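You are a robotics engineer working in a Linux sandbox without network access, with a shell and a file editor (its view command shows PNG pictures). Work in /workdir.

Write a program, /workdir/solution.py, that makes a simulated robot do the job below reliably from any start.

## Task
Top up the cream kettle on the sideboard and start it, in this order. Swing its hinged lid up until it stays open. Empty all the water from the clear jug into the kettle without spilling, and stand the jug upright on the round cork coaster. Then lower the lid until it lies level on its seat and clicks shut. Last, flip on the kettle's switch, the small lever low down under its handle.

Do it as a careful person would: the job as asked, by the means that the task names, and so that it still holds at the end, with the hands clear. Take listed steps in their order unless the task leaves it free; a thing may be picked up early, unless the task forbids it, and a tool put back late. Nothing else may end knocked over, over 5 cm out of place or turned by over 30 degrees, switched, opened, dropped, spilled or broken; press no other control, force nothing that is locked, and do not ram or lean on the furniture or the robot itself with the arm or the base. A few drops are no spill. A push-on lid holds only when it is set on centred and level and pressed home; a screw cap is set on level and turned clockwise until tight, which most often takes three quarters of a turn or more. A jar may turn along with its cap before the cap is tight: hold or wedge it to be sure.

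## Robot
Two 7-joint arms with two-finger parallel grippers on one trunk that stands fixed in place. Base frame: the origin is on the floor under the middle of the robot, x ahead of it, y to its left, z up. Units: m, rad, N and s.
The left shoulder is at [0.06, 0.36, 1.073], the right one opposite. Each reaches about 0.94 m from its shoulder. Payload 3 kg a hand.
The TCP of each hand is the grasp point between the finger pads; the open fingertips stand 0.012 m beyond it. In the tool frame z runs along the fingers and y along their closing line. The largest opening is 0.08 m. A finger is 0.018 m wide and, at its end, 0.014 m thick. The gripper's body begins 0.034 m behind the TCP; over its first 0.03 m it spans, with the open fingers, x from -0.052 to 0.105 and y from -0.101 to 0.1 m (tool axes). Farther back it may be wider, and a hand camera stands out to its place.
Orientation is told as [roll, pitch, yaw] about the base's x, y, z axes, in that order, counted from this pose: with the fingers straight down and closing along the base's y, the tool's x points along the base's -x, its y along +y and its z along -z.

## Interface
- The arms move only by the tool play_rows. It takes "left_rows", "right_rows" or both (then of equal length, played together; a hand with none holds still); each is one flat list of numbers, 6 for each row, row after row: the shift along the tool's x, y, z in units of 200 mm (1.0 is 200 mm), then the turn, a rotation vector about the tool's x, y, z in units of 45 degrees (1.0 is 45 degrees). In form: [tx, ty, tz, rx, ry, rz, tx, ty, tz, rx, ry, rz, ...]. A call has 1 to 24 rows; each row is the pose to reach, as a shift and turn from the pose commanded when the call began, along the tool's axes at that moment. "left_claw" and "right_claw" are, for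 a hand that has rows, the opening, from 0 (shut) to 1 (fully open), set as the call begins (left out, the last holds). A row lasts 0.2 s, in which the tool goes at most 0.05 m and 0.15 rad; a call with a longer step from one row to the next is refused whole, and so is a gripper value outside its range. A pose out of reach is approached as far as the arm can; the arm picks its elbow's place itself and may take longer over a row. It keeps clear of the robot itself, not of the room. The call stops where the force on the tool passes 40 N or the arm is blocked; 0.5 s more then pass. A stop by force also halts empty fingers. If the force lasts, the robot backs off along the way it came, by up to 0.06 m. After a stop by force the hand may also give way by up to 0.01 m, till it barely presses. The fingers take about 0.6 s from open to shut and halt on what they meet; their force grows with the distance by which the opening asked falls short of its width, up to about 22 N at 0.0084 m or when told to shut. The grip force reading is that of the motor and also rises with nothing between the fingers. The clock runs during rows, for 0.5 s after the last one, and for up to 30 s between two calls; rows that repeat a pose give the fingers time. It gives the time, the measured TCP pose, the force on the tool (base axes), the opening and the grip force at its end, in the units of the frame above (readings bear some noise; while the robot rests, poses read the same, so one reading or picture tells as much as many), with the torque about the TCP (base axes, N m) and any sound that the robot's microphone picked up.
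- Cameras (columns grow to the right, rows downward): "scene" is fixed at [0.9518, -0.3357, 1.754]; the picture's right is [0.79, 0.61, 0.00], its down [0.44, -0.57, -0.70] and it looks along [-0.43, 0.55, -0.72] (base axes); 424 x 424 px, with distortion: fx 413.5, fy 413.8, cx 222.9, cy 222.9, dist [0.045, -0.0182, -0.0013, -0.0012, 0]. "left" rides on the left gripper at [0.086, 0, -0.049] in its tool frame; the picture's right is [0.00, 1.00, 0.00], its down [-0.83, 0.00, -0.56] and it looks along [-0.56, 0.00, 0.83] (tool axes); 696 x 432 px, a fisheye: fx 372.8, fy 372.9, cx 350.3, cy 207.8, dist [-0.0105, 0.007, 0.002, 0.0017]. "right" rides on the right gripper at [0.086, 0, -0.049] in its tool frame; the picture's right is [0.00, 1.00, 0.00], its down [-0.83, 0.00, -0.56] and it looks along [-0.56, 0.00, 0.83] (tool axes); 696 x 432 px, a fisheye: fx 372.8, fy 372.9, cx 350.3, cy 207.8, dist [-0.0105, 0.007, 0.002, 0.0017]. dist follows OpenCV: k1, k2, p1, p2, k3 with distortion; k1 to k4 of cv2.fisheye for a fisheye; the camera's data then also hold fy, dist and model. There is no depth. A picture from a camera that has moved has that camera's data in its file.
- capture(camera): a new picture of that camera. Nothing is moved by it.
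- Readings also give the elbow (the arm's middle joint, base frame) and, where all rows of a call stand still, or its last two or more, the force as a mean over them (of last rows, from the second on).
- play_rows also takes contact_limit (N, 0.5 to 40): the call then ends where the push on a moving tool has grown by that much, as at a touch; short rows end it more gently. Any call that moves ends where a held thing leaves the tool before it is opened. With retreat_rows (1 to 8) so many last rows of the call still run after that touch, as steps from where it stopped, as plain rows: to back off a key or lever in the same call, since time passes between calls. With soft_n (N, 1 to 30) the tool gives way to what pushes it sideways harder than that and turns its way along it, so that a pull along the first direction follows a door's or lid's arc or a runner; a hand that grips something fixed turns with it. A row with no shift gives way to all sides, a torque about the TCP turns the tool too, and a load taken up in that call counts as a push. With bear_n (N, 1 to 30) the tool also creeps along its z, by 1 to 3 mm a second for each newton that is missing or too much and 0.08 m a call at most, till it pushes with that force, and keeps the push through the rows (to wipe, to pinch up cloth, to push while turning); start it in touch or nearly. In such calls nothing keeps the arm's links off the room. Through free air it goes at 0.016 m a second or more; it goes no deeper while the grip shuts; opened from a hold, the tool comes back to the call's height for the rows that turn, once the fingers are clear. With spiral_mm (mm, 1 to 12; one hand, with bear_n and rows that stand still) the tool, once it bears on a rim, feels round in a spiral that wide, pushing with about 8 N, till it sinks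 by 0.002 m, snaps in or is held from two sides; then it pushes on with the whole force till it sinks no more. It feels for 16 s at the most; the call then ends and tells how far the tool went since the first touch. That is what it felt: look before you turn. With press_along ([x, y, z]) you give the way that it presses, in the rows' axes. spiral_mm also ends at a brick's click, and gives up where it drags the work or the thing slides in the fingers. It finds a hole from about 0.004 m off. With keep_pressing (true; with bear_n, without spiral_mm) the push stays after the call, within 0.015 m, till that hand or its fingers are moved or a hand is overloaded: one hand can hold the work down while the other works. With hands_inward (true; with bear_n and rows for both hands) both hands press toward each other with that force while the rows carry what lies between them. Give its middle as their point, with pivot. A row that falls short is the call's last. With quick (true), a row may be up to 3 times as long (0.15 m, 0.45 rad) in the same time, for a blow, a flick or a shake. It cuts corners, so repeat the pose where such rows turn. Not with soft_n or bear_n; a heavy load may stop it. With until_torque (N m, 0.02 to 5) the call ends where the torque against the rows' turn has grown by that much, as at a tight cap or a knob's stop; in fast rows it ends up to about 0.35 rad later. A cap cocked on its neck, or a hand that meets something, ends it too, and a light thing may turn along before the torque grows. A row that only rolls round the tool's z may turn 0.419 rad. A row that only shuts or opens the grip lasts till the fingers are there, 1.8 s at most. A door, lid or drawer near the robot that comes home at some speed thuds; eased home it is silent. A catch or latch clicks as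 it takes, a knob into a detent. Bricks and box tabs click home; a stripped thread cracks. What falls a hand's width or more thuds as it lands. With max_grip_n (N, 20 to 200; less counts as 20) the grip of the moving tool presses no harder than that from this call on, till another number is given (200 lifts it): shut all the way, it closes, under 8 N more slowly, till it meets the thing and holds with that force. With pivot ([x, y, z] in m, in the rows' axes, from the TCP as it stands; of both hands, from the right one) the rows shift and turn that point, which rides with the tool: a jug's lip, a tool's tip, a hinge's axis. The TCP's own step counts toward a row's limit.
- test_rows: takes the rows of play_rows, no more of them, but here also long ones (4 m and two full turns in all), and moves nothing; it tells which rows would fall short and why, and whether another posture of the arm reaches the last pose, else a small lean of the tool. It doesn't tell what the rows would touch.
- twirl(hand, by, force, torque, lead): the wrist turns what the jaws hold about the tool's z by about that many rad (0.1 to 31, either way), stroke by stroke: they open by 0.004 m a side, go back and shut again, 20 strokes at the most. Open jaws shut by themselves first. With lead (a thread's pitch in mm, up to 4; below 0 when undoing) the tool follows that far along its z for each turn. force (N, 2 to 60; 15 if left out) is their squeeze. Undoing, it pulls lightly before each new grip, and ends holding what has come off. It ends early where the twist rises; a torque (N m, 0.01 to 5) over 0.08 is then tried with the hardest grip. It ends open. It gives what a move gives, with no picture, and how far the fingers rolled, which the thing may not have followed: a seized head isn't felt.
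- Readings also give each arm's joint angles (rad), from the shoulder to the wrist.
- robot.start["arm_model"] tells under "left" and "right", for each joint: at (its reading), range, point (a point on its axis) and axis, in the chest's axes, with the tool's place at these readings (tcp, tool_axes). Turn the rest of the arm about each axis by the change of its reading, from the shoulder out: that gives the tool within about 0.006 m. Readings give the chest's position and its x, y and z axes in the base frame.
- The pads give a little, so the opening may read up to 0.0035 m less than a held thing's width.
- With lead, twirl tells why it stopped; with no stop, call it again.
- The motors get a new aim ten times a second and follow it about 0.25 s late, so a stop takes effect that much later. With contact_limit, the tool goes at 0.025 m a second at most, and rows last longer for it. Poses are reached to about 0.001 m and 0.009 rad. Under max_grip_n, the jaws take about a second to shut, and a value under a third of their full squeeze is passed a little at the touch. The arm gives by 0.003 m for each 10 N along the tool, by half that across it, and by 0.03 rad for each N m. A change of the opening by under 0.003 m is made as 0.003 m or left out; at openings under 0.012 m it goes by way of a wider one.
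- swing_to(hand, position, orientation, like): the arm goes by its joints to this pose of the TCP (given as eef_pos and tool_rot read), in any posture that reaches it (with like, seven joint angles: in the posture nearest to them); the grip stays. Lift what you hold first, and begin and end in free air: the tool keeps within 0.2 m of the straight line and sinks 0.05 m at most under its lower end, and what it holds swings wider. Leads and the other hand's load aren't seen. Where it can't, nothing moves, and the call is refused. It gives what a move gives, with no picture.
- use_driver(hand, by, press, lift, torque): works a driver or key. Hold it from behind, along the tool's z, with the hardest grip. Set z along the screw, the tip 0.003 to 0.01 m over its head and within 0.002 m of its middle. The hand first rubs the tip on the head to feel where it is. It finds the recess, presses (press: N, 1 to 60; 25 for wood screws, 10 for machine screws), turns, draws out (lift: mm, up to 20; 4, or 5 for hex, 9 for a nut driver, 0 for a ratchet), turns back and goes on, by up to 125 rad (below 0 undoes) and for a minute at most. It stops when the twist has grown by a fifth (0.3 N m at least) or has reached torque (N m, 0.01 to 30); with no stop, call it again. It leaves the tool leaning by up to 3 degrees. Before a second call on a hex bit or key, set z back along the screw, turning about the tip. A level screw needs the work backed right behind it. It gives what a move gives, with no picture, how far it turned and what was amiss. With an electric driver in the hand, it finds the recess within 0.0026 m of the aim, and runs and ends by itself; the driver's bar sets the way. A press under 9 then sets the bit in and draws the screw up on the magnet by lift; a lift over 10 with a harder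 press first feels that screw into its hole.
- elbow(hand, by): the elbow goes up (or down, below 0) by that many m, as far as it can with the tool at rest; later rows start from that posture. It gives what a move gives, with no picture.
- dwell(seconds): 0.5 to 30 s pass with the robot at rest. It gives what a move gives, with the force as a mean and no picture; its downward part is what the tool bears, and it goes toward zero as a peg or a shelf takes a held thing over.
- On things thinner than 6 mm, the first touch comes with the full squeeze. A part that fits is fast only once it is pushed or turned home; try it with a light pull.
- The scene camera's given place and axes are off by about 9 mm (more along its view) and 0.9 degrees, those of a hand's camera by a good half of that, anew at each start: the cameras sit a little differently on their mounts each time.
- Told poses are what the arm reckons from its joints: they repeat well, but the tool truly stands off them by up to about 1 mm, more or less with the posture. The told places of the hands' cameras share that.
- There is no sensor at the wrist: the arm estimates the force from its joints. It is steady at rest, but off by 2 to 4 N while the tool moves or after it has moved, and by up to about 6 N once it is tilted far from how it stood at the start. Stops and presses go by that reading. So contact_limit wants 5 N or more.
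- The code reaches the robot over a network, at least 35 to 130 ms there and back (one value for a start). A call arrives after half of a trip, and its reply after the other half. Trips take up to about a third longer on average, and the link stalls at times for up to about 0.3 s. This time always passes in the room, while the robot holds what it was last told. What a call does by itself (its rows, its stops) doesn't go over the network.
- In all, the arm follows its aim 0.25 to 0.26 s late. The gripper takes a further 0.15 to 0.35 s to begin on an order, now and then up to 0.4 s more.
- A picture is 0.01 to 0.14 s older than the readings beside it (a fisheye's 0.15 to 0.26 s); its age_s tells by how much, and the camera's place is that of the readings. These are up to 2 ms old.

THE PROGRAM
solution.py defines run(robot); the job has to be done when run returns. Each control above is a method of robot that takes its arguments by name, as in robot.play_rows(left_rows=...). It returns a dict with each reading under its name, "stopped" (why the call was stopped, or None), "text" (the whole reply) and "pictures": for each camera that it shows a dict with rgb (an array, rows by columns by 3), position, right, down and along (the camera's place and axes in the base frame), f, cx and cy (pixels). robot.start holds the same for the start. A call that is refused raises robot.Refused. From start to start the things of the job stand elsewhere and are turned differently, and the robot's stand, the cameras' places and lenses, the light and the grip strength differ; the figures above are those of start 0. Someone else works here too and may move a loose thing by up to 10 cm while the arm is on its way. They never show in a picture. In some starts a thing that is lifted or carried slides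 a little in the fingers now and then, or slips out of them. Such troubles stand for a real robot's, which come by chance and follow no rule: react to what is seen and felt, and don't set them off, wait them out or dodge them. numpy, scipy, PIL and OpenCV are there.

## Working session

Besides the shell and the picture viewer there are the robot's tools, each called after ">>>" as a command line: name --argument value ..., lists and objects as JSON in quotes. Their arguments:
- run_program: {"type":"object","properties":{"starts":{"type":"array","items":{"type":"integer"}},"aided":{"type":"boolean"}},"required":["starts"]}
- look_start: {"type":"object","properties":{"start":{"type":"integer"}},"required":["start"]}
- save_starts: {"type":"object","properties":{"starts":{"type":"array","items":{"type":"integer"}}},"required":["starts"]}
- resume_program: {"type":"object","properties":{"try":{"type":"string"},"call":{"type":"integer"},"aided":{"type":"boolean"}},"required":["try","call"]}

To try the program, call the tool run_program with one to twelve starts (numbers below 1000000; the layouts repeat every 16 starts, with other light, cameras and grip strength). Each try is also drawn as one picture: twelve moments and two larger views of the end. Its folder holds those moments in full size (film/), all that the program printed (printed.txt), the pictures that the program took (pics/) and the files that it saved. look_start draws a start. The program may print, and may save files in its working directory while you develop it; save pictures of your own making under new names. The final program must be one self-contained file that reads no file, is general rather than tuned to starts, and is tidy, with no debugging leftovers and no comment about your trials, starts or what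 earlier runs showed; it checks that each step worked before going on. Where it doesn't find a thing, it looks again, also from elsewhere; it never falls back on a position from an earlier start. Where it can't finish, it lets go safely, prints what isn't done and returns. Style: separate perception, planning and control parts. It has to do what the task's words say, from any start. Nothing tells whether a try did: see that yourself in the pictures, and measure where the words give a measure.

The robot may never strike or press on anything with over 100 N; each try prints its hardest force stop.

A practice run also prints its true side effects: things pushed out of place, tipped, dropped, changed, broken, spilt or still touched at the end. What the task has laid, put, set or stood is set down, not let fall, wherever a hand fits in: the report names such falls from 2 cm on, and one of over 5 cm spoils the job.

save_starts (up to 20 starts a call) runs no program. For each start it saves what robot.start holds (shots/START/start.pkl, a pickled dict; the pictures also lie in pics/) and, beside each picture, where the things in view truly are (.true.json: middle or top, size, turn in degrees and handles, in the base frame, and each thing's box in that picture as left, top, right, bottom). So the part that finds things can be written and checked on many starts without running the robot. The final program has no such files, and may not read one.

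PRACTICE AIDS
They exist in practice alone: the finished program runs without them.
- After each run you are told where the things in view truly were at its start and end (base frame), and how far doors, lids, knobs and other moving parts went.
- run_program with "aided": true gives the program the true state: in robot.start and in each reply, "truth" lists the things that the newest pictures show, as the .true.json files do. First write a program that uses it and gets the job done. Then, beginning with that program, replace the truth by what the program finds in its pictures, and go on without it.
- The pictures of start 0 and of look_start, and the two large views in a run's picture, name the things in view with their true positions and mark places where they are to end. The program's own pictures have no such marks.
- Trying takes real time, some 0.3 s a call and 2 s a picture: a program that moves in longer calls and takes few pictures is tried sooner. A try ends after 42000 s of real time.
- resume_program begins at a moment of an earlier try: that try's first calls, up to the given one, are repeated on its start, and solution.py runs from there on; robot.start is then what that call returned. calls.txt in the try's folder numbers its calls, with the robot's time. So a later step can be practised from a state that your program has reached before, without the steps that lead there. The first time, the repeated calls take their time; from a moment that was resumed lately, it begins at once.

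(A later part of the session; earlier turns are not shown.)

```bash
cd /workdir; grep -B12 -A4 stopped runs/032_start39/log.txt | cut -c1-260; head -3 runs/032_start39/log.txt; for d in runs/032*; do echo $d $(grep calib $d/log.txt | sed -n 2p); done; grep -l -i pry runs/0[012]*/printed.txt | head -20; grep -n -i -A28 'def pry' dev/*.py | head -90
```

```text
30 calib 0.8241,0.1793,0.8199 134.9 0.96 0.2,-0.7,0.2,0.1,-0.2,0.6
35 jug 231,95,0/-152 0.94,0.40
35 coaster 455,75,6/-135 1.00,0.43
38 lid -0.0 1.0 
44 >> carry_strokes 1.3,-0.6,-1.0,2.2,-0.6,1.1,-2.8
46 cjug 231,96,1/-152 0.84
51 grip 0.0052 L -0.3
75 down 12.4 22:11 18:11 15:12 11:12 8:12 4:7 1:2
90 jug 258,-59,1/10 0.96,0.34
90 coaster 455,76,6/-135 1.00,0.26
98 >> unlatch_strokes 0.5,0.2,-0.5,1.8,1.3,0.7,1.6
103 grip 0.0227 L -0.2
106    ! stopped:stopped in row 11 (left hand): the force on the tool passed its limit at 40 N (the readings are from after the load 1.6 w 0.0227 z 0.245
112 watch 1,-1,0/-0 0.97
112 lid 3.0 0.99 
117 >> raise_strokes 0.6,0.2,-0.4,1.8,-1.9,0.3,-1.1
122 grip 0.0229 L 2.7
28 calib 0.8240,0.1793,0.8200 134.3 0.98,0.93,0.97,0.99 -0.8,0.6,-1.2,1.2,1.0,0.1
28 calib 0.8241,0.1793,0.8199 134.9 0.98,0.93,0.98,0.98 -0.6,0.6,-1.2,1.2,0.8,-0.8
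30 calib 0.8241,0.1793,0.8199 134.9 0.96 0.2,-0.7,0.2,0.1,-0.2,0.6
runs/032_start36 29 calib 0.8243,0.1777,0.8207 135.0 0.94,0.92,0.94,0.99 -0.4,0.5,-0.6,-0.2,-0.2,0.3
runs/032_start37 29 calib 0.8583,0.1420,0.8200 135.0 0.93,0.90,0.94,1.00 -0.0,-0.9,-2.6,-1.6,0.7,-0.3
runs/032_start38 29 calib 0.8229,0.1766,0.8205 134.6 0.99,0.92,0.96,0.99 -0.4,-0.2,1.9,-0.0,0.4,-0.7
runs/032_start39 28 calib 0.8241,0.1793,0.8199 134.9 0.98,0.93,0.98,0.98 -0.6,0.6,-1.2,1.2,0.8,-0.8
runs/032_start40 27 calib 0.8588,0.2142,0.8206 135.0 0.99,0.89,0.95,0.99 -0.5,0.6,0.8,-0.9,0.2,-0.2
runs/032_start41 28 calib 0.8234,0.1785,0.8202 134.9 0.95,0.91,0.97,0.99 0.6,-0.7,0.3,-0.8,0.1,-0.3
runs/032_start42 27 calib 0.8583,0.1431,0.8205 134.9 1.00,0.88,0.97,0.99 1.2,0.6,2.3,-1.1,-0.2,0.5
runs/032_start43 28 calib 0.8241,0.1770,0.8196 134.8 0.97,0.91,0.96,0.99 -0.3,0.4,-1.6,-0.2,-0.2,0.4
runs/032_start44 29 calib 0.8239,0.1760,0.8200 134.7 0.98,0.84,0.97,1.00 0.7,1.1,0.8,-0.9,0.1,1.2
runs/032_start48 29 calib 0.8580,0.1439,0.8206 135.0 0.95,0.89,0.95,0.99 -0.3,1.3,-2.0,-0.5,0.8,1.3
runs/032_start49 27 calib 0.8598,0.1427,0.8203 134.9 0.99,0.87,0.94,0.99 -0.3,1.2,-0.4,-0.8,0.7,1.9
runs/032_start50 28 calib 0.8233,0.1761,0.8200 134.7 0.97,0.93,0.99,0.99 0.2,0.6,-1.2,0.9,1.0,-0.1
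runs/020_start10/printed.txt
runs/020_start6/printed.txt
runs/021_start10/printed.txt
runs/022_start10/printed.txt
runs/023_start1/printed.txt
runs/023_start3/printed.txt
dev/base.py:387:def pry(a,K):
dev/base.py-388-    g=lambda dl:kgrip2(K,0,0,dl,0.002,0.002)
dev/base.py-389-    go(a,g(32).shifted(UP*0.04),claw=0.5);go(a,g(32),v=0.01)
dev/base.py-390-    a.grip(0);T0=a.T.copy();F0=a.F.copy();go(a,g(24),w=0.04)
dev/base.py-391-    G=g(24);c=K(vec(0.064,0,0.215))
dev/base.py-392-    run_path(a,[G.turned(turn(K.R[:,1],t),c) for t in np.arange(0.5,6.1,0.5)])
dev/base.py-393-    T=things(a.d);print('pried',T['kettle lid']['now'],((K.inv(T['kettle lid']['pivot'])-H)*1e3).round(1),K.R.T@(a.F-F0),K.R.T@(a.T-T0))
dev/base.py-394-    a.grip(0.5);go(a,g(32).shifted(UP*0.04))
dev/base.py-395-def swingfor(a,P,tag=''):
dev/base.py-396-    m,q,q1=best(P,a.q);print(tag,'slack',round(m,2),q.round(1),q1.round(1));a.swing(P[0].p,P[0].R,q)
dev/base.py:397:def pry(a,K):
dev/base.py-398-    g=lambda t,dip:kgrip2(K,t,0,dip-t,0.002,0.002)
dev/base.py-399-    hi=g(0,30).backed(0.06).shifted(UP*0.1)
dev/base.py-400-    swingfor(a,[hi,g(0,30),g(5,17)],'pry')
dev/base.py-401-    go(a,g(0,30).shifted(UP*0.04),claw=0.5);go(a,g(0,30),v=0.01)
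dev/base.py-402-    a.grip(0);T0=a.T.copy();F0=a.F.copy();go(a,g(0,24),w=0.04)
dev/base.py-403-    run_path(a,[g(t*4.5,24-6.5*t) for t in np.linspace(0,1,12)])
dev/base.py-404-    T=things(a.d);print('pried',T['kettle lid']['now'],((K.inv(T['kettle lid']['pivot'])-H)*1e3).round(1),(K.R.T@(a.F-F0)).round(1),K.R.T@(a.T-T0))
dev/base.py-405-    a.grip(0.5);go(a,g(0,30).shifted(UP*0.05));go(a,hi)
dev/base.py-406-def openlid(a,K,top=79):
dev/base.py-407-    f=lambda t:kgrip2(K,t,52,np.interp(t,[3,top],[26,-9]),0.006,0.007)
dev/base.py-408-    hi=f(3).backed(0.04).shifted(UP*0.1)
dev/base.py-409-    swingfor(a,[hi]+[f(t) for t in np.linspace(3,top,12)],'open')
dev/base.py-410-    go(a,f(2.8).shifted(UP*0.04),claw=0.5);go(a,f(2.8),v=0.01)
dev/base.py-411-    a.grip(0)
dev/base.py-412-    run_path(a,[f(t) for t in np.linspace(4,top,24)]);ks(a,'top')
dev/base.py-413-    a.grip(0.5);go(a,Pose(a.cp,a.cR).backed(0.08),v=0.01);a.line(a.cp+K.R[:,0]*0.1);ks(a,'away')
dev/base.py-414-def edgepose(K,ang,w,sg,dip=45,e=0.012,side=-1):
dev/base.py-415-    # the lid's lower front corner lies on the lower finger, e from its tip
dev/base.py-416-    z=heading(180,dip);u=heading(180,dip-90)
dev/base.py-417-    return K@Pose(lidpt(ang,0.043,0.212)+u*w/2+z*(e-0.012),axes(z,EY*sg))
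dev/base.py-418-def shutlid(a,K,robot):
dev/base.py-419-    def seq(sg):
dev/base.py-420-        s=edgepose(K,74.5,0.032,sg,e=0.002)
dev/base.py-421-        return [s.backed(0.08),s]+[edgepose(K,t,0.032,sg,e=np.interp(t,[55,74.5],[0.012,0.002])) for t in np.arange(72,51,-2.)],[edgepose(K,t,0.072,sg,e=np.interp(t,[8,16],[0.002,0.012])) for t in np.linspace(40,8,17)]
dev/base.py-422-    sg=max((1,-1),key=lambda s:best(sum(seq(s),[]),a.q)[0]);P,Q=seq(sg)
dev/base.py-423-    swingfor(a,[P[0].backed(0.04)]+P+Q,f'shut{sg}')
dev/base.py-424-    go(a,P[0],claw=0.4);robot.capture(camera='left');go(a,P[1],v=0.01);ks(a,'straddle');robot.capture(camera='left')
dev/base.py-425-    run_path(a,P[2:]);ks(a,'half');a.grip(0.9);ks(a,'wide');run_path(a,Q);ks(a,'low')
--
dev/glue.py:49:def pry(a,K):
dev/glue.py-50-    g=lambda dl:kgrip2(K,0,0,dl,0.002,0.002)
dev/glue.py-51-    go(a,g(32).shifted(UP*0.04),claw=0.5);go(a,g(32),v=0.01)
dev/glue.py-52-    a.grip(0);T0=a.T.copy();F0=a.F.copy();go(a,g(24),w=0.04)
dev/glue.py-53-    G=g(24);c=K(vec(0.064,0,0.215))
dev/glue.py-54-    run_path(a,[G.turned(turn(K.R[:,1],t),c) for t in np.arange(0.5,6.1,0.5)])
dev/glue.py-55-    T=things(a.d);print('pried',T['kettle lid']['now'],((K.inv(T['kettle lid']['pivot'])-H)*1e3).round(1),K.R.T@(a.F-F0),K.R.T@(a.T-T0))
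dev/glue.py-56-    a.grip(0.5);go(a,g(32).shifted(UP*0.04))
dev/glue.py-57-def swingfor(a,P,tag=''):
dev/glue.py-58-    m,q,q1=best(P,a.q);print(tag,'slack',round(m,2),q.round(1),q1.round(1));a.swing(P[0].p,P[0].R,q)
dev/glue.py:59:def pry(a,K):
dev/glue.py-60-    g=lambda t,dip:kgrip2(K,t,0,dip-t,0.002,0.002)
dev/glue.py-61-    hi=g(0,30).backed(0.06).shifted(UP*0.1)
dev/glue.py-62-    swingfor(a,[hi,g(0,30),g(5,17)],'pry')
dev/glue.py-63-    go(a,g(0,30).shifted(UP*0.04),claw=0.5);go(a,g(0,30),v=0.01)
dev/glue.py-64-    a.grip(0);T0=a.T.copy();F0=a.F.copy();go(a,g(0,24),w=0.04)
dev/glue.py-65-    run_path(a,[g(t*4.5,24-6.5*t) for t in np.linspace(0,1,12)])
dev/glue.py-66-    T=things(a.d);print('pried',T['kettle lid']['now'],((K.inv(T['kettle lid']['pivot'])-H)*1e3).round(1),(K.R.T@(a.F-F0)).round(1),K.R.T@(a.T-T0))
dev/glue.py-67-    a.grip(0.5);go(a,g(0,30).shifted(UP*0.05));go(a,hi)
dev/glue.py-68-def openlid(a,K,top=79):
dev/glue.py-69-    f=lambda t:kgrip2(K,t,52,np.interp(t,[3,top],[26,-9]),0.006,0.007)
dev/glue.py-70-    hi=f(3).backed(0.04).shifted(UP*0.1)
dev/glue.py-71-    swingfor(a,[hi]+[f(t) for t in np.linspace(3,top,12)],'open')
dev/glue.py-72-    go(a,f(2.8).shifted(UP*0.04),claw=0.5);go(a,f(2.8),v=0.01)
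dev/glue.py-73-    a.grip(0)
dev/glue.py-74-    run_path(a,[f(t) for t in np.linspace(4,top,24)]);ks(a,'top')
dev/glue.py-75-    a.grip(0.5);go(a,Pose(a.cp,a.cR).backed(0.08),v=0.01);a.line(a.cp+K.R[:,0]*0.1);ks(a,'away')
dev/glue.py-76-def edgepose(K,ang,w,sg,dip=45,e=0.012,side=-1):
dev/glue.py-77-    # the lid's lower front corner lies on the lower finger, e from its tip
dev/glue.py-78-    z=heading(180,dip);u=heading(180,dip-90)
dev/glue.py-79-    return K@Pose(lidpt(ang,0.043,0.212)+u*w/2+z*(e-0.012),axes(z,EY*sg))
dev/glue.py-80-def shutlid(a,K,robot):
dev/glue.py-81-    def seq(sg):
dev/glue.py-82-        s=edgepose(K,74.5,0.032,sg,e=0.002)
dev/glue.py-83-        return [s.backed(0.08),s]+[edgepose(K,t,0.032,sg,e=np.interp(t,[55,74.5],[0.012,0.002])) for t in np.arange(72,51,-2.)],[edgepose(K,t,0.072,sg,e=np.interp(t,[8,16],[0.002,0.012])) for t in np.linspace(40,8,17)]
dev/glue.py-84-    sg=max((1,-1),key=lambda s:best(sum(seq(s),[]),a.q)[0]);P,Q=seq(sg)
dev/glue.py-85-    swingfor(a,[P[0].backed(0.04)]+P+Q,f'shut{sg}')
dev/glue.py-86-    go(a,P[0],claw=0.4);robot.capture(camera='left');go(a,P[1],v=0.01);ks(a,'straddle');robot.capture(camera='left')
dev/glue.py-87-    run_path(a,P[2:]);ks(a,'half');a.grip(0.9);ks(a,'wide');run_path(a,Q);ks(a,'low')
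```

View /workdir/runs/032_start39/film.png

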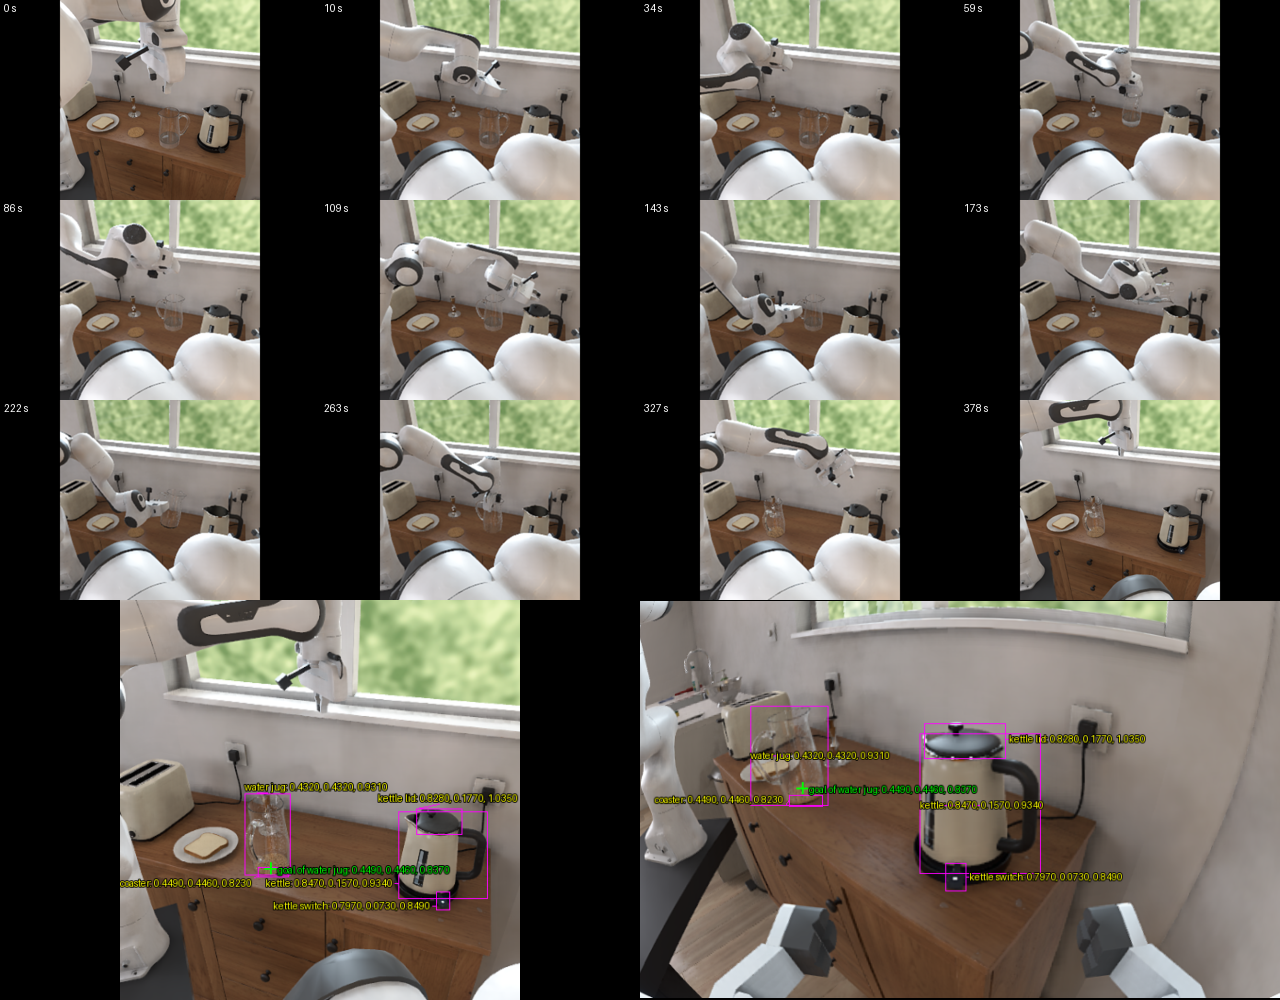

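```bash
cd /workdir && wc -l src/*.py && cat dev/mk.sh && cat src/a_head.py src/b_things.py src/f_strokes.py
```

```text
  138 src/a_head.py
  165 src/b_things.py
  151 src/c_sight.py
  171 src/d_find.py
  190 src/e_kin.py
  177 src/f_strokes.py
  451 src/g_control.py
 1443 total
cd /workdir; cat src/*.py > solution.py; [ "$1" = final ] || cat dev/spy.py >> solution.py; [ -n "$2" ] && cat dev/$2.py >> solution.py; python3 -c "import ast;ast.parse(open('/workdir/solution.py').read())"; wc -l solution.py
"""Top up the kettle from the glass jug, stand the jug on the coaster, shut the lid and switch on.

The file has four parts: geometry and the sizes of the things, perception, planning and control.
Lengths are in m and angles in rad, unless a name or a helper says degrees.
"""
from collections import namedtuple
from contextlib import contextmanager, suppress
from functools import partial
from itertools import dropwhile, product

import cv2
import numpy as np
from scipy.ndimage import gaussian_filter1d, map_coordinates
from scipy.optimize import least_squares
from scipy.spatial.transform import Rotation

# ======================================================================================
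# Geometry
# ======================================================================================

EX, EY, UP = np.eye(3)
TOOL_DOWN = np.diag([-1.0, 1.0, -1.0])


def vec(*values):
    return np.array(values, float)


def unit(v):
    v = np.asarray(v, float)
    return v / np.linalg.norm(v, axis=-1, keepdims=True)


def heading(degrees, dip=0.0):
    """Unit vector at this bearing, pointing `dip` degrees below the horizon."""
    a, d = np.radians(degrees), np.radians(dip)
    return vec(np.cos(a) * np.cos(d), np.sin(a) * np.cos(d), -np.sin(d))


def bearing(v):
    return np.degrees(np.arctan2(v[1], v[0]))


def wrap(degrees):
    return (degrees + 180.0) % 360.0 - 180.0


def from_rotvec(v):
    return Rotation.from_rotvec(v).as_matrix()


def to_rotvec(matrix):
    return Rotation.from_matrix(matrix).as_rotvec()


def turn(axis, degrees):
    return from_rotvec(np.asarray(axis) * np.radians(degrees))


def axes(z, x_hint):
    """Rotation with this z axis and its x axis as near to the hint as may be."""
    z = unit(z)
    x = unit(x_hint - z * (z @ x_hint))
    return np.column_stack([x, np.cross(z, x), z])


def polar(radius, degrees, z):
    """Points given by their distance from the z axis, their bearing and their height."""
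    a = np.radians(degrees)
    return np.stack(np.broadcast_arrays(radius * np.cos(a), radius * np.sin(a), z), -1)


def span(v):
    """Level length of a vector."""
    return np.linalg.norm(np.asarray(v)[..., :2], axis=-1)


def grid(centre, half, step):
    """Square of level points about a centre, as an array of rows (y) by columns (x) by 3."""
    ticks = np.arange(-half, half + step / 2, step)
    return centre + ticks[None, :, None] * EX + ticks[:, None, None] * EY


class Pose:
    """A rigid motion; `a @ b` chains two of them and `pose(points)` maps points."""

    def __init__(self, p=(0.0, 0.0, 0.0), R=np.eye(3)):
        self.p, self.R = np.array(p, float), np.array(R, float)

    @classmethod
    def standing(cls, p, yaw):
        return cls(p, turn(UP, yaw))

    def __matmul__(self, other):
        return Pose(self(other.p), self.R @ other.R)

    def __call__(self, points):
        return np.asarray(points, float) @ self.R.T + self.p

    @property
    def inv(self):
        return Pose(-self.R.T @ self.p, self.R.T)

    @property
    def yaw(self):
        """Bearing of the x axis in degrees, whatever the turn about the y axis."""
        return wrap(bearing(self.R[:, 1]) - 90.0)

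    @property
    def tilt(self):
        return np.degrees(np.arccos(np.clip(self.R[2, 2], -1.0, 1.0)))

    def shifted(self, by):
        return Pose(self.p + by, self.R)

    def backed(self, distance):
        return self.shifted(-distance * self.R[:, 2])

    def turned(self, R, about):
        return Pose(about + R @ (self.p - about), R @ self.R)

    def gap(self, other):
        """Distance and angle to another pose."""
        return np.linalg.norm(other.p - self.p), np.linalg.norm(to_rotvec(other.R @ self.R.T))


def chain(poses, step=0.03, swing=0.1):
    """Closely spaced poses along the straight ways between the given ones, less the first."""
    result = []
    for a, b in zip(poses, poses[1:]):
        distance, angle = a.gap(b)
        count = int(max(1, np.ceil(distance / step - 1e-6), np.ceil(angle / swing - 1e-6)))
        rotation = to_rotvec(b.R @ a.R.T)
        result += [Pose(a.p + (b.p - a.p) * k, from_rotvec(rotation * k) @ a.R)
                   for k in np.arange(1, count + 1) / count]
    return result


# ======================================================================================
# The things: their sizes, and the outlines that they show to a camera
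# ======================================================================================

TABLE = 0.82
EDGE, LINE, TINT = range(3)

# Points of an outline and its direction at each. An EDGE is darker, and a TINT browner, on the left
# of that direction as the camera sees it. A LINE is thin and dark.
Marks = namedtuple("Marks", "points tangents kinds")


def marks(points, tangents, kind=EDGE, shown=True):
    shown = np.broadcast_to(shown, len(points))
    tangents = unit(np.broadcast_to(tangents, points.shape))
    return Marks(points[shown], tangents[shown], np.full(shown.sum(), kind))


def joined(*parts):
    return Marks(*map(np.concatenate, zip(*parts)))


def moved(part, pose):
    return Marks(pose(part.points), part.tangents @ pose.R.T, part.kinds)


def rounded_edge(core, tangents, radius, eye):
    """Silhouette of a rounded edge whose core runs anticlockwise about a part, and its normals."""
    normals = unit(np.cross(core - eye, tangents))
    return core + radius * normals, normals


class Kettle:
    """Its frame stands on the table under its middle, with x toward the spout."""

    FOOT, RIM = 0.0343, 0.212
    FOOT_RADIUS, RIM_RADIUS = 0.08, 0.0609
    GAUGE = (68.2, 87.4, 0.0518, 0.1616)
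    DARK_BARS = np.array([(0.078, 180, 0.195), (0.09, 180, 0.195), (0.102, 180, 0.194), (0.114, 180, 0.19),
                          (0.126, 180, 0.17), (0.126, 180, 0.14), (0.105, 120, 0.04), (0.117, 120, 0.04),
                          (0.069, 84, 0.14), (0.073, 84, 0.11), (0.076, 84, 0.08)])
    LID_EDGE = (0.0548, 0.2141, 0.0039)
    LID_FRONT = 0.0415
    HINGE = vec(-0.0615, 0.0, 0.215)
    KNOB = vec(0.013, 0.0, 0.238)
    KNOB_TOP, KNOB_WIDTH = 0.243, 0.023
    AJAR, WIDE, OPEN = 2.8, 77.5, 82.0
    SWITCH = Pose.standing(polar(0.0725, 120.0, 0.0384), 120.0)
    PADDLE = (0.028, 0.0494, 0.0082, 0.0041)
    SWITCH_ON, LAMP = 14.0, vec(0.033, 0.0, 0.004)
    POSTS, LID_POST = [(0.0, 0.087, 0.22), (0.0, 0.04, 0.245), (-0.11, 0.03, 0.21)], (-0.06, 0.06, 0.325)

    @classmethod
    def radius(cls, z):
        return np.interp(z, [cls.FOOT, cls.RIM], [cls.FOOT_RADIUS, cls.RIM_RADIUS])

    @classmethod
    def lid(cls, degrees):
        return Pose().turned(turn(EY, -degrees), cls.HINGE)

    @classmethod
    def switch(cls, degrees):
        return cls.SWITCH @ Pose(R=turn(EY, degrees))

    @classmethod
    def faces(cls, points, eye, least=0.2):
        normals = unit(unit(points * vec(1, 1, 0)) + 0.1 * UP)
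        return np.sum(normals * unit(eye - points), -1) > least

    @classmethod
    def body_outline(cls, eye):
        """The cream body's flanks, its border with the black foot, and the water gauge."""
        def on_wall(degrees, z):
            points = polar(cls.radius(z), degrees, z)
            return points, np.gradient(points, axis=0)

        left, right, low, high = cls.GAUGE
        across, upward = np.linspace(left + 3, right - 3, 5), np.linspace(low + 0.005, high - 0.005, 14)
        painted = [on_wall(np.arange(108.0, -228.0, -4.0), cls.FOOT), on_wall(across, low),
                   on_wall(right, upward), on_wall(across[::-1], high), on_wall(left, upward[::-1])]
        parts = [marks(points, tangents, EDGE, cls.faces(points, eye)) for points, tangents in painted]
        z = np.linspace(0.07, 0.175, 14)
        slope = (cls.radius(z + 1e-3) - cls.radius(z)) / 1e-3
        cosine = (cls.radius(z) + slope * (eye[2] - z)) / span(eye)
        if np.abs(cosine).max() < 0.6:
            for side in (1, -1):
                points, tangents = on_wall(bearing(eye) + side * np.degrees(np.arccos(cosine)), z)
                parts.append(marks(points, -side * tangents, TINT))
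        return joined(*parts)

    @classmethod
    def lid_outline(cls, eye, degrees):
        """The edges of the dark lid and its knob, where the room lies behind them."""
        lid = cls.lid(degrees)
        eye = lid.inv(eye)
        radius, z, rounding = cls.LID_EDGE
        around = np.r_[58:160:4, 202:303:4]
        core, tangents = polar(radius, around, z), polar(1.0, around + 90, 0.0)
        if degrees > 30:
            front = vec(cls.LID_FRONT - rounding, 0, z) + np.linspace(-0.028, 0.028, 14)[:, None] * EY
            core, tangents = np.vstack([core, front]), np.vstack([tangents, np.tile(EY, (14, 1))])
        tangents = tangents * np.sign(eye[2] - z)
        points, normals = rounded_edge(core, tangents, rounding, eye)
        shown = (normals[:, 2] < 0.85) & (normals[:, 2] > (-1.0 if degrees > 30 else 0.05))
        edge = marks(points, tangents, EDGE, shown)
        around = bearing(eye - cls.KNOB) + np.arange(95, 266, 12)
        tangents = polar(1.0, around + 90, 0.0)
        points, _ = rounded_edge(cls.KNOB + polar(0.007, around, 0.0), tangents, 0.004, eye)
        return moved(joined(edge, marks(points, tangents, EDGE, 0.0 < unit(eye - cls.KNOB)[2] < 0.45)), lid)

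    @classmethod
    def outline(cls, eye, degrees):
        switch = [cls.switch_outline(eye, 0.0)] if cls.SWITCH.p[:2] @ unit(eye[:2]) > -0.02 else []
        return joined(cls.body_outline(eye), cls.lid_outline(eye, degrees), *switch)

    @classmethod
    def switch_outline(cls, eye, degrees):
        lever = cls.switch(degrees)
        inner, outer, half, rounding = cls.PADDLE
        corners = np.array([[inner, -half, 0], [outer, -half, 0], [outer, half, 0], [inner, half, 0]])
        sides = [(a + np.linspace(0.15, 0.85, 6)[:, None] * (b - a), b - a) for a, b in zip(corners, corners[1:])]
        parts = [marks(rounded_edge(core, way, rounding, lever.inv(eye))[0], way) for core, way in sides]
        return moved(joined(*parts), lever)


class Jug:
    """Its frame stands under its middle, with x toward the handle."""

    HEIGHT, RADIUS = 0.2095, 0.0489
    SPOUT_REACH, SPOUT_DEGREES = 0.0128, 19.7
    LIP = vec(-0.062, 0.0, 0.21)
    POSTS = [(0.0, 0.06, 0.21), (0.085, 0.028, 0.19)]

    @classmethod
    def rim(cls, degrees):
        spout = cls.SPOUT_REACH * np.exp(-(wrap(degrees - 180.0) / cls.SPOUT_DEGREES) ** 2)
        return polar(cls.RADIUS + spout, degrees, cls.HEIGHT)

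    @classmethod
    def outline(cls, eye):
        around = np.arange(0.0, 360.0, 4.0)
        return marks(cls.rim(around), cls.rim(around + 1) - cls.rim(around - 1), LINE)


class Coaster:
    """Its frame lies in the middle of its top."""

    HEIGHT, RADIUS = 0.006, 0.0496

    @classmethod
    def outline(cls, eye):
        around = np.arange(0.0, 360.0, 7.5)
        return marks(polar(cls.RADIUS, around, 0.0), polar(1.0, around - 90, 0.0))


class Wall:
    """Its frame lies on the top's back edge, with y into the room."""

    SILL_HEIGHT, SILL_DEPTH = 0.35, 0.05

    @staticmethod
    def outline(eye):
        return marks(np.arange(-0.7, 0.7, 0.02)[:, None] * EX, EX, TINT)


# ======================================================================================
# Planning: the strokes of the job. Each function yields strokes in the order of preference.
# ======================================================================================

HANDLE_GRIP = Pose((0.103, 0, 0.12), turn(EY, 10) @ turn(UP, -13) @ turn(EX, 8) @ axes(-EY, UP)).backed(0.002)
LID_STRADDLE, LID_CRADLE, LOOP_WIDTH, PINCH_WIDTH = 0.033, 0.072, 0.0336, 0.04
RIM_HOVER, CARRY_HEIGHT = 0.08, 0.036
POUR_YAW, TILT_EMPTY, TILT_LAST = -10.0, 105.0, 112.0


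class Stroke(namedtuple("Stroke", "approach entry work leave grip", defaults=([], [], lambda pose: [], None))):
    """Tool poses: from free air to just short of a thing, up to it, and with it.

    `leave` makes the way back to free air from wherever the work ended.
    `grip` is the tool's pose in the frame of the thing that it holds.
    """

    def poses(self):
        poses = self.approach + self.entry + self.work
        return poses + self.leave(poses[-1])


def way_out(back, aside, away):
    """Back along the fingers and a little aside, and then away."""
    return lambda pose: [pose.backed(back).shifted(aside), pose.backed(back).shifted(aside + away)]


def looks(camera, eye, target, up):
    """Tool poses that aim its camera from near an eye point at a target."""
    for farther in (0.0, 0.06):
        for roll in (0, 90, -90, 45, -45, 180):
            along = unit(target - eye)
            frame = axes(along, np.cross(along, up)) @ turn(UP, roll)
            yield Stroke([Pose(eye + farther * UP, frame) @ camera.inv])


def knob_grip(lid, side, dip, depth, rise):
    """The fingers on the knob, coming from `side` degrees off the spout and `dip` degrees above the lid."""
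    R = axes(heading(180 + side, dip), UP)
    return Kettle.lid(lid) @ Pose(Kettle.KNOB + rise * R[:, 0], R).backed(depth)


def unlatch_strokes(kettle):
    """Lift the knob out of the catch while the heel of the hand steadies the light kettle at its spout."""
    def grip(lid, dip):
        return kettle @ knob_grip(lid, 0, dip - lid, 0.002, 0.002)

    first = grip(0, 30)
    work = [grip(0, 28), grip(0, 26)] + [grip(4.5 * t, 24 - 6.5 * t) for t in np.linspace(0, 1, 12)]
    yield Stroke([first.backed(0.06).shifted(0.1 * UP), first.shifted(0.04 * UP)], [first], work,
                 way_out(0.0, 0.05 * UP, kettle.R @ vec(0.05, 0, 0.07)))


def raise_strokes(kettle, lid):
    """Swing the lid up by its knob; the knob turns in the fingers as far as the arm's reach asks."""
    for top, side, last_dip in ((80, 50, -3), (78, 50, -7), (76.5, 50, -8), (76.5, 40, -8), (76.5, 60, -8)):
        if lid < 30:
            grips = [kettle @ knob_grip(angle, side, np.interp(angle, [3, top], [16, last_dip]), 0.0065, 0.0045)
                     for angle in np.linspace(lid, top, 25)]
            yield Stroke([grips[0].backed(0.06).shifted(0.1 * UP), grips[0].shifted(0.04 * UP)], grips[:1], grips[1:],
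                         way_out(0.07, 0.0, kettle.R @ vec(0.15, 0.03, 0.01)))


def cradle(kettle, side, lid, radius, width, dip=50):
    """Open fingers one above the other, with the tip of the lower one under the lid."""
    lower_tip = Kettle.lid(lid)(vec(Kettle.HINGE[0] + radius, 0, Kettle.RIM))
    R = axes(heading(180, dip), side * EY)
    return kettle @ Pose(lower_tip + heading(180, dip - 90) * width / 2, R).backed(0.012)


def nudge_strokes(kettle, lid):
    """Push the raised lid on to its stop with the shut fingertips."""
    for side in (1, -1):
        poses = [cradle(kettle, side, angle, 0.085, 0.0, 35) for angle in np.linspace(lid - 12, Kettle.OPEN - 1, 8)]
        yield Stroke([poses[0].backed(0.12), poses[0].backed(0.05)], poses[:1], poses[1:],
                     way_out(0.06, 0.0, 0.07 * UP))


def lower_strokes(kettle):
    """Tip the lid forward between the open fingers, and ease it down on the lower one."""
    for side in (1, -1):
        under = partial(cradle, kettle, side)
        tip = [under(a, np.interp(a, [50, 60, 77], [0.09, 0.082, 0.075]), LID_STRADDLE)
               for a in np.linspace(77, 50, 13)]
        ease = [under(a, np.interp(a, [7, 14], [0.101, 0.092]), LID_CRADLE, np.interp(a, [14, 37], [45, 50]))
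                for a in np.linspace(37, 7, 16)]
        yield Stroke([tip[0].backed(0.12), tip[0].backed(0.06)], tip, ease,
                     way_out(0.06, kettle.R @ vec(0.02, 0, 0), 0.07 * UP))


def poke(kettle, point, toward, dip, depth, leave):
    """A push straight down on a point of the kettle with the lower corner of the shut fingers."""
    R = axes(heading(toward, dip), UP)
    touch = kettle @ Pose(point - R @ vec(-0.009, 0, 0.012), R)
    return Stroke(leave(touch)[::-1], [touch.shifted(0.012 * UP), touch.shifted(0.003 * UP)],
                  [touch.shifted(-z * UP) for z in np.arange(0.003, depth, 0.0025)], leave)


def latch_strokes(kettle):
    for toward in (208, 235, 180):
        yield poke(kettle, vec(Kettle.KNOB[0] + 0.002, 0, Kettle.KNOB_TOP), toward, 55, 0.026,
                   way_out(0.0, 0.04 * UP, kettle.R @ vec(0.08, 0, 0.08)))


def switch_strokes(kettle):
    for toward, dip in ((255, 40), (245, 35), (270, 40), (290, 35)):
        yield poke(kettle, Kettle.SWITCH(vec(0.0415, 0, 0.0036)), toward, dip, 0.022,
                   way_out(0.06, 0.03 * UP, kettle.R @ vec(0.07, 0.04, 0.23)))


def jug_ways(room, start, goal, free_spot):
    """Poses of the upright jug from one place to another; it turns on the way where there is room."""
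    short = wrap(goal.yaw - start.yaw)
    ways = []
    for spot in [start.p + t * (goal.p - start.p) for t in np.linspace(0, 1, 5)] + [free_spot]:
        for swing in (short, short - np.copysign(360, short)):
            way = [start] + [Pose.standing(spot, start.yaw + t * swing) for t in np.linspace(0, 1, 4)] + [goal]
            gap = min(room.around_jug(chain(way, 0.03, 0.3)), 0.03)
            if gap > min(0.008, room.around_jug([start]) - 0.002) and abs(swing) < 250:
                ways.append((abs(swing) / 90 * (0.1 + span(spot - free_spot)) - 20 * gap, swing, way))
    ways.sort(key=lambda item: item[0])
    return [next(way for _, s, way in ways if s == swing) for swing in dict.fromkeys(s for _, s, _ in ways)]


def carry_strokes(room, goals, free_spot):
    """Carry the upright jug by its rim, just clear of the top. Its foot swings a little toward the fingers.

    Near the wall the hand leans toward the room.
    """
    inward = room.wall.R[:, 1]
    ways = [way for goal in goals for way in jug_ways(room, room.jug, goal, free_spot)]
    for (side, lean), way in product(((90, 0), (90, 14), (60, 14), (120, 14)), ways):
        height = max(way[0].p[2], way[-1].p[2]) + CARRY_HEIGHT
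        for where, facing in ((side, -90), (-side, 90), (side, 90), (-side, -90)):
            tangent = heading(where + facing)
            leaning = np.radians(lean) * np.sign(min(way, key=lambda pose: pose.p @ inward).R @ tangent @ inward)
            grip = Pose(polar(0.0475, where, 0.187), axes(-UP - leaning * tangent, tangent))
            take = room.jug @ grip
            work = [(pose @ grip).shifted((height - pose.p[2]) * UP) for pose in way]
            work[-1] = work[-1].shifted(-0.011 * heading(way[-1].yaw + where))
            leave = way_out(0.0, RIM_HOVER * UP + lean / 700 * inward, 0.07 * UP + 0.05 * inward)
            yield Stroke(leave(take)[::-1], [take.shifted(0.045 * UP), take], work, leave, grip)


def pour_pose(kettle, held, tilt, yaw):
    """The tool's pose that holds the jug at this tilt, with its lip toward the kettle's mouth."""
    R = turn(UP, yaw) @ turn(EY, -tilt)
    out = np.interp(tilt, [23, 45, 62, 90, 114], [0.09, 0.042, 0.026, 0.027, 0.024])
    height = np.interp(tilt, [23, 45, 70, 90, 114], [0.30, 0.29, 0.255, 0.242, 0.24])
    return kettle @ Pose(polar(out, yaw, height) - R @ Jug.LIP, R) @ held


def hanging_grip(tilt):
    """The tool's pose in the frame of the jug that hangs by its handle: it sags most when upright."""
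    swing = turn(UP, -13) @ turn(EX, 4) @ turn(EY, -np.interp(tilt, [23, 49, 65, 110], [21, 9, 4, 3]))
    return Pose().turned(swing, HANDLE_GRIP.p).inv @ HANDLE_GRIP


def pour_strokes(kettle, jug):
    """Take the jug by its handle, with one finger through the loop, tip it over the kettle and bring it back."""
    take = jug @ HANDLE_GRIP
    look = take.backed(0.09).shifted(0.07 * UP)
    there = [take.shifted(0.08 * UP)] + [pour_pose(kettle, hanging_grip(tilt), tilt, POUR_YAW)
                                        for tilt in (23, 34, 46, 62, 78, 96, TILT_LAST)]
    yield Stroke([look.shifted(0.17 * UP), look], [take.backed(0.045), take], there + there[-2::-1] + [take],
                 way_out(0.08, 0.0, 0.24 * UP), HANDLE_GRIP)


def pouring_stands(room):
    """Free places before the spout from which the jug might be taken up to pour, the best first."""
    best = vec(0.26, -0.06, 0.0)
    for place in sorted(grid(best, 0.18, 0.03).reshape(-1, 3), key=lambda p: span((p - best) * vec(1.5, 1, 0))):
        stand = room.kettle @ Pose.standing(place, np.interp(place[1], [-0.05, 0.1], [8, 50]))
        if place[0] < 0.33 and span(stand.p - room.coaster.p) > 0.125 and room.around_jug([stand]) > 0.03:
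            yield Pose.standing(vec(*stand.p[:2], TABLE), stand.yaw)
```

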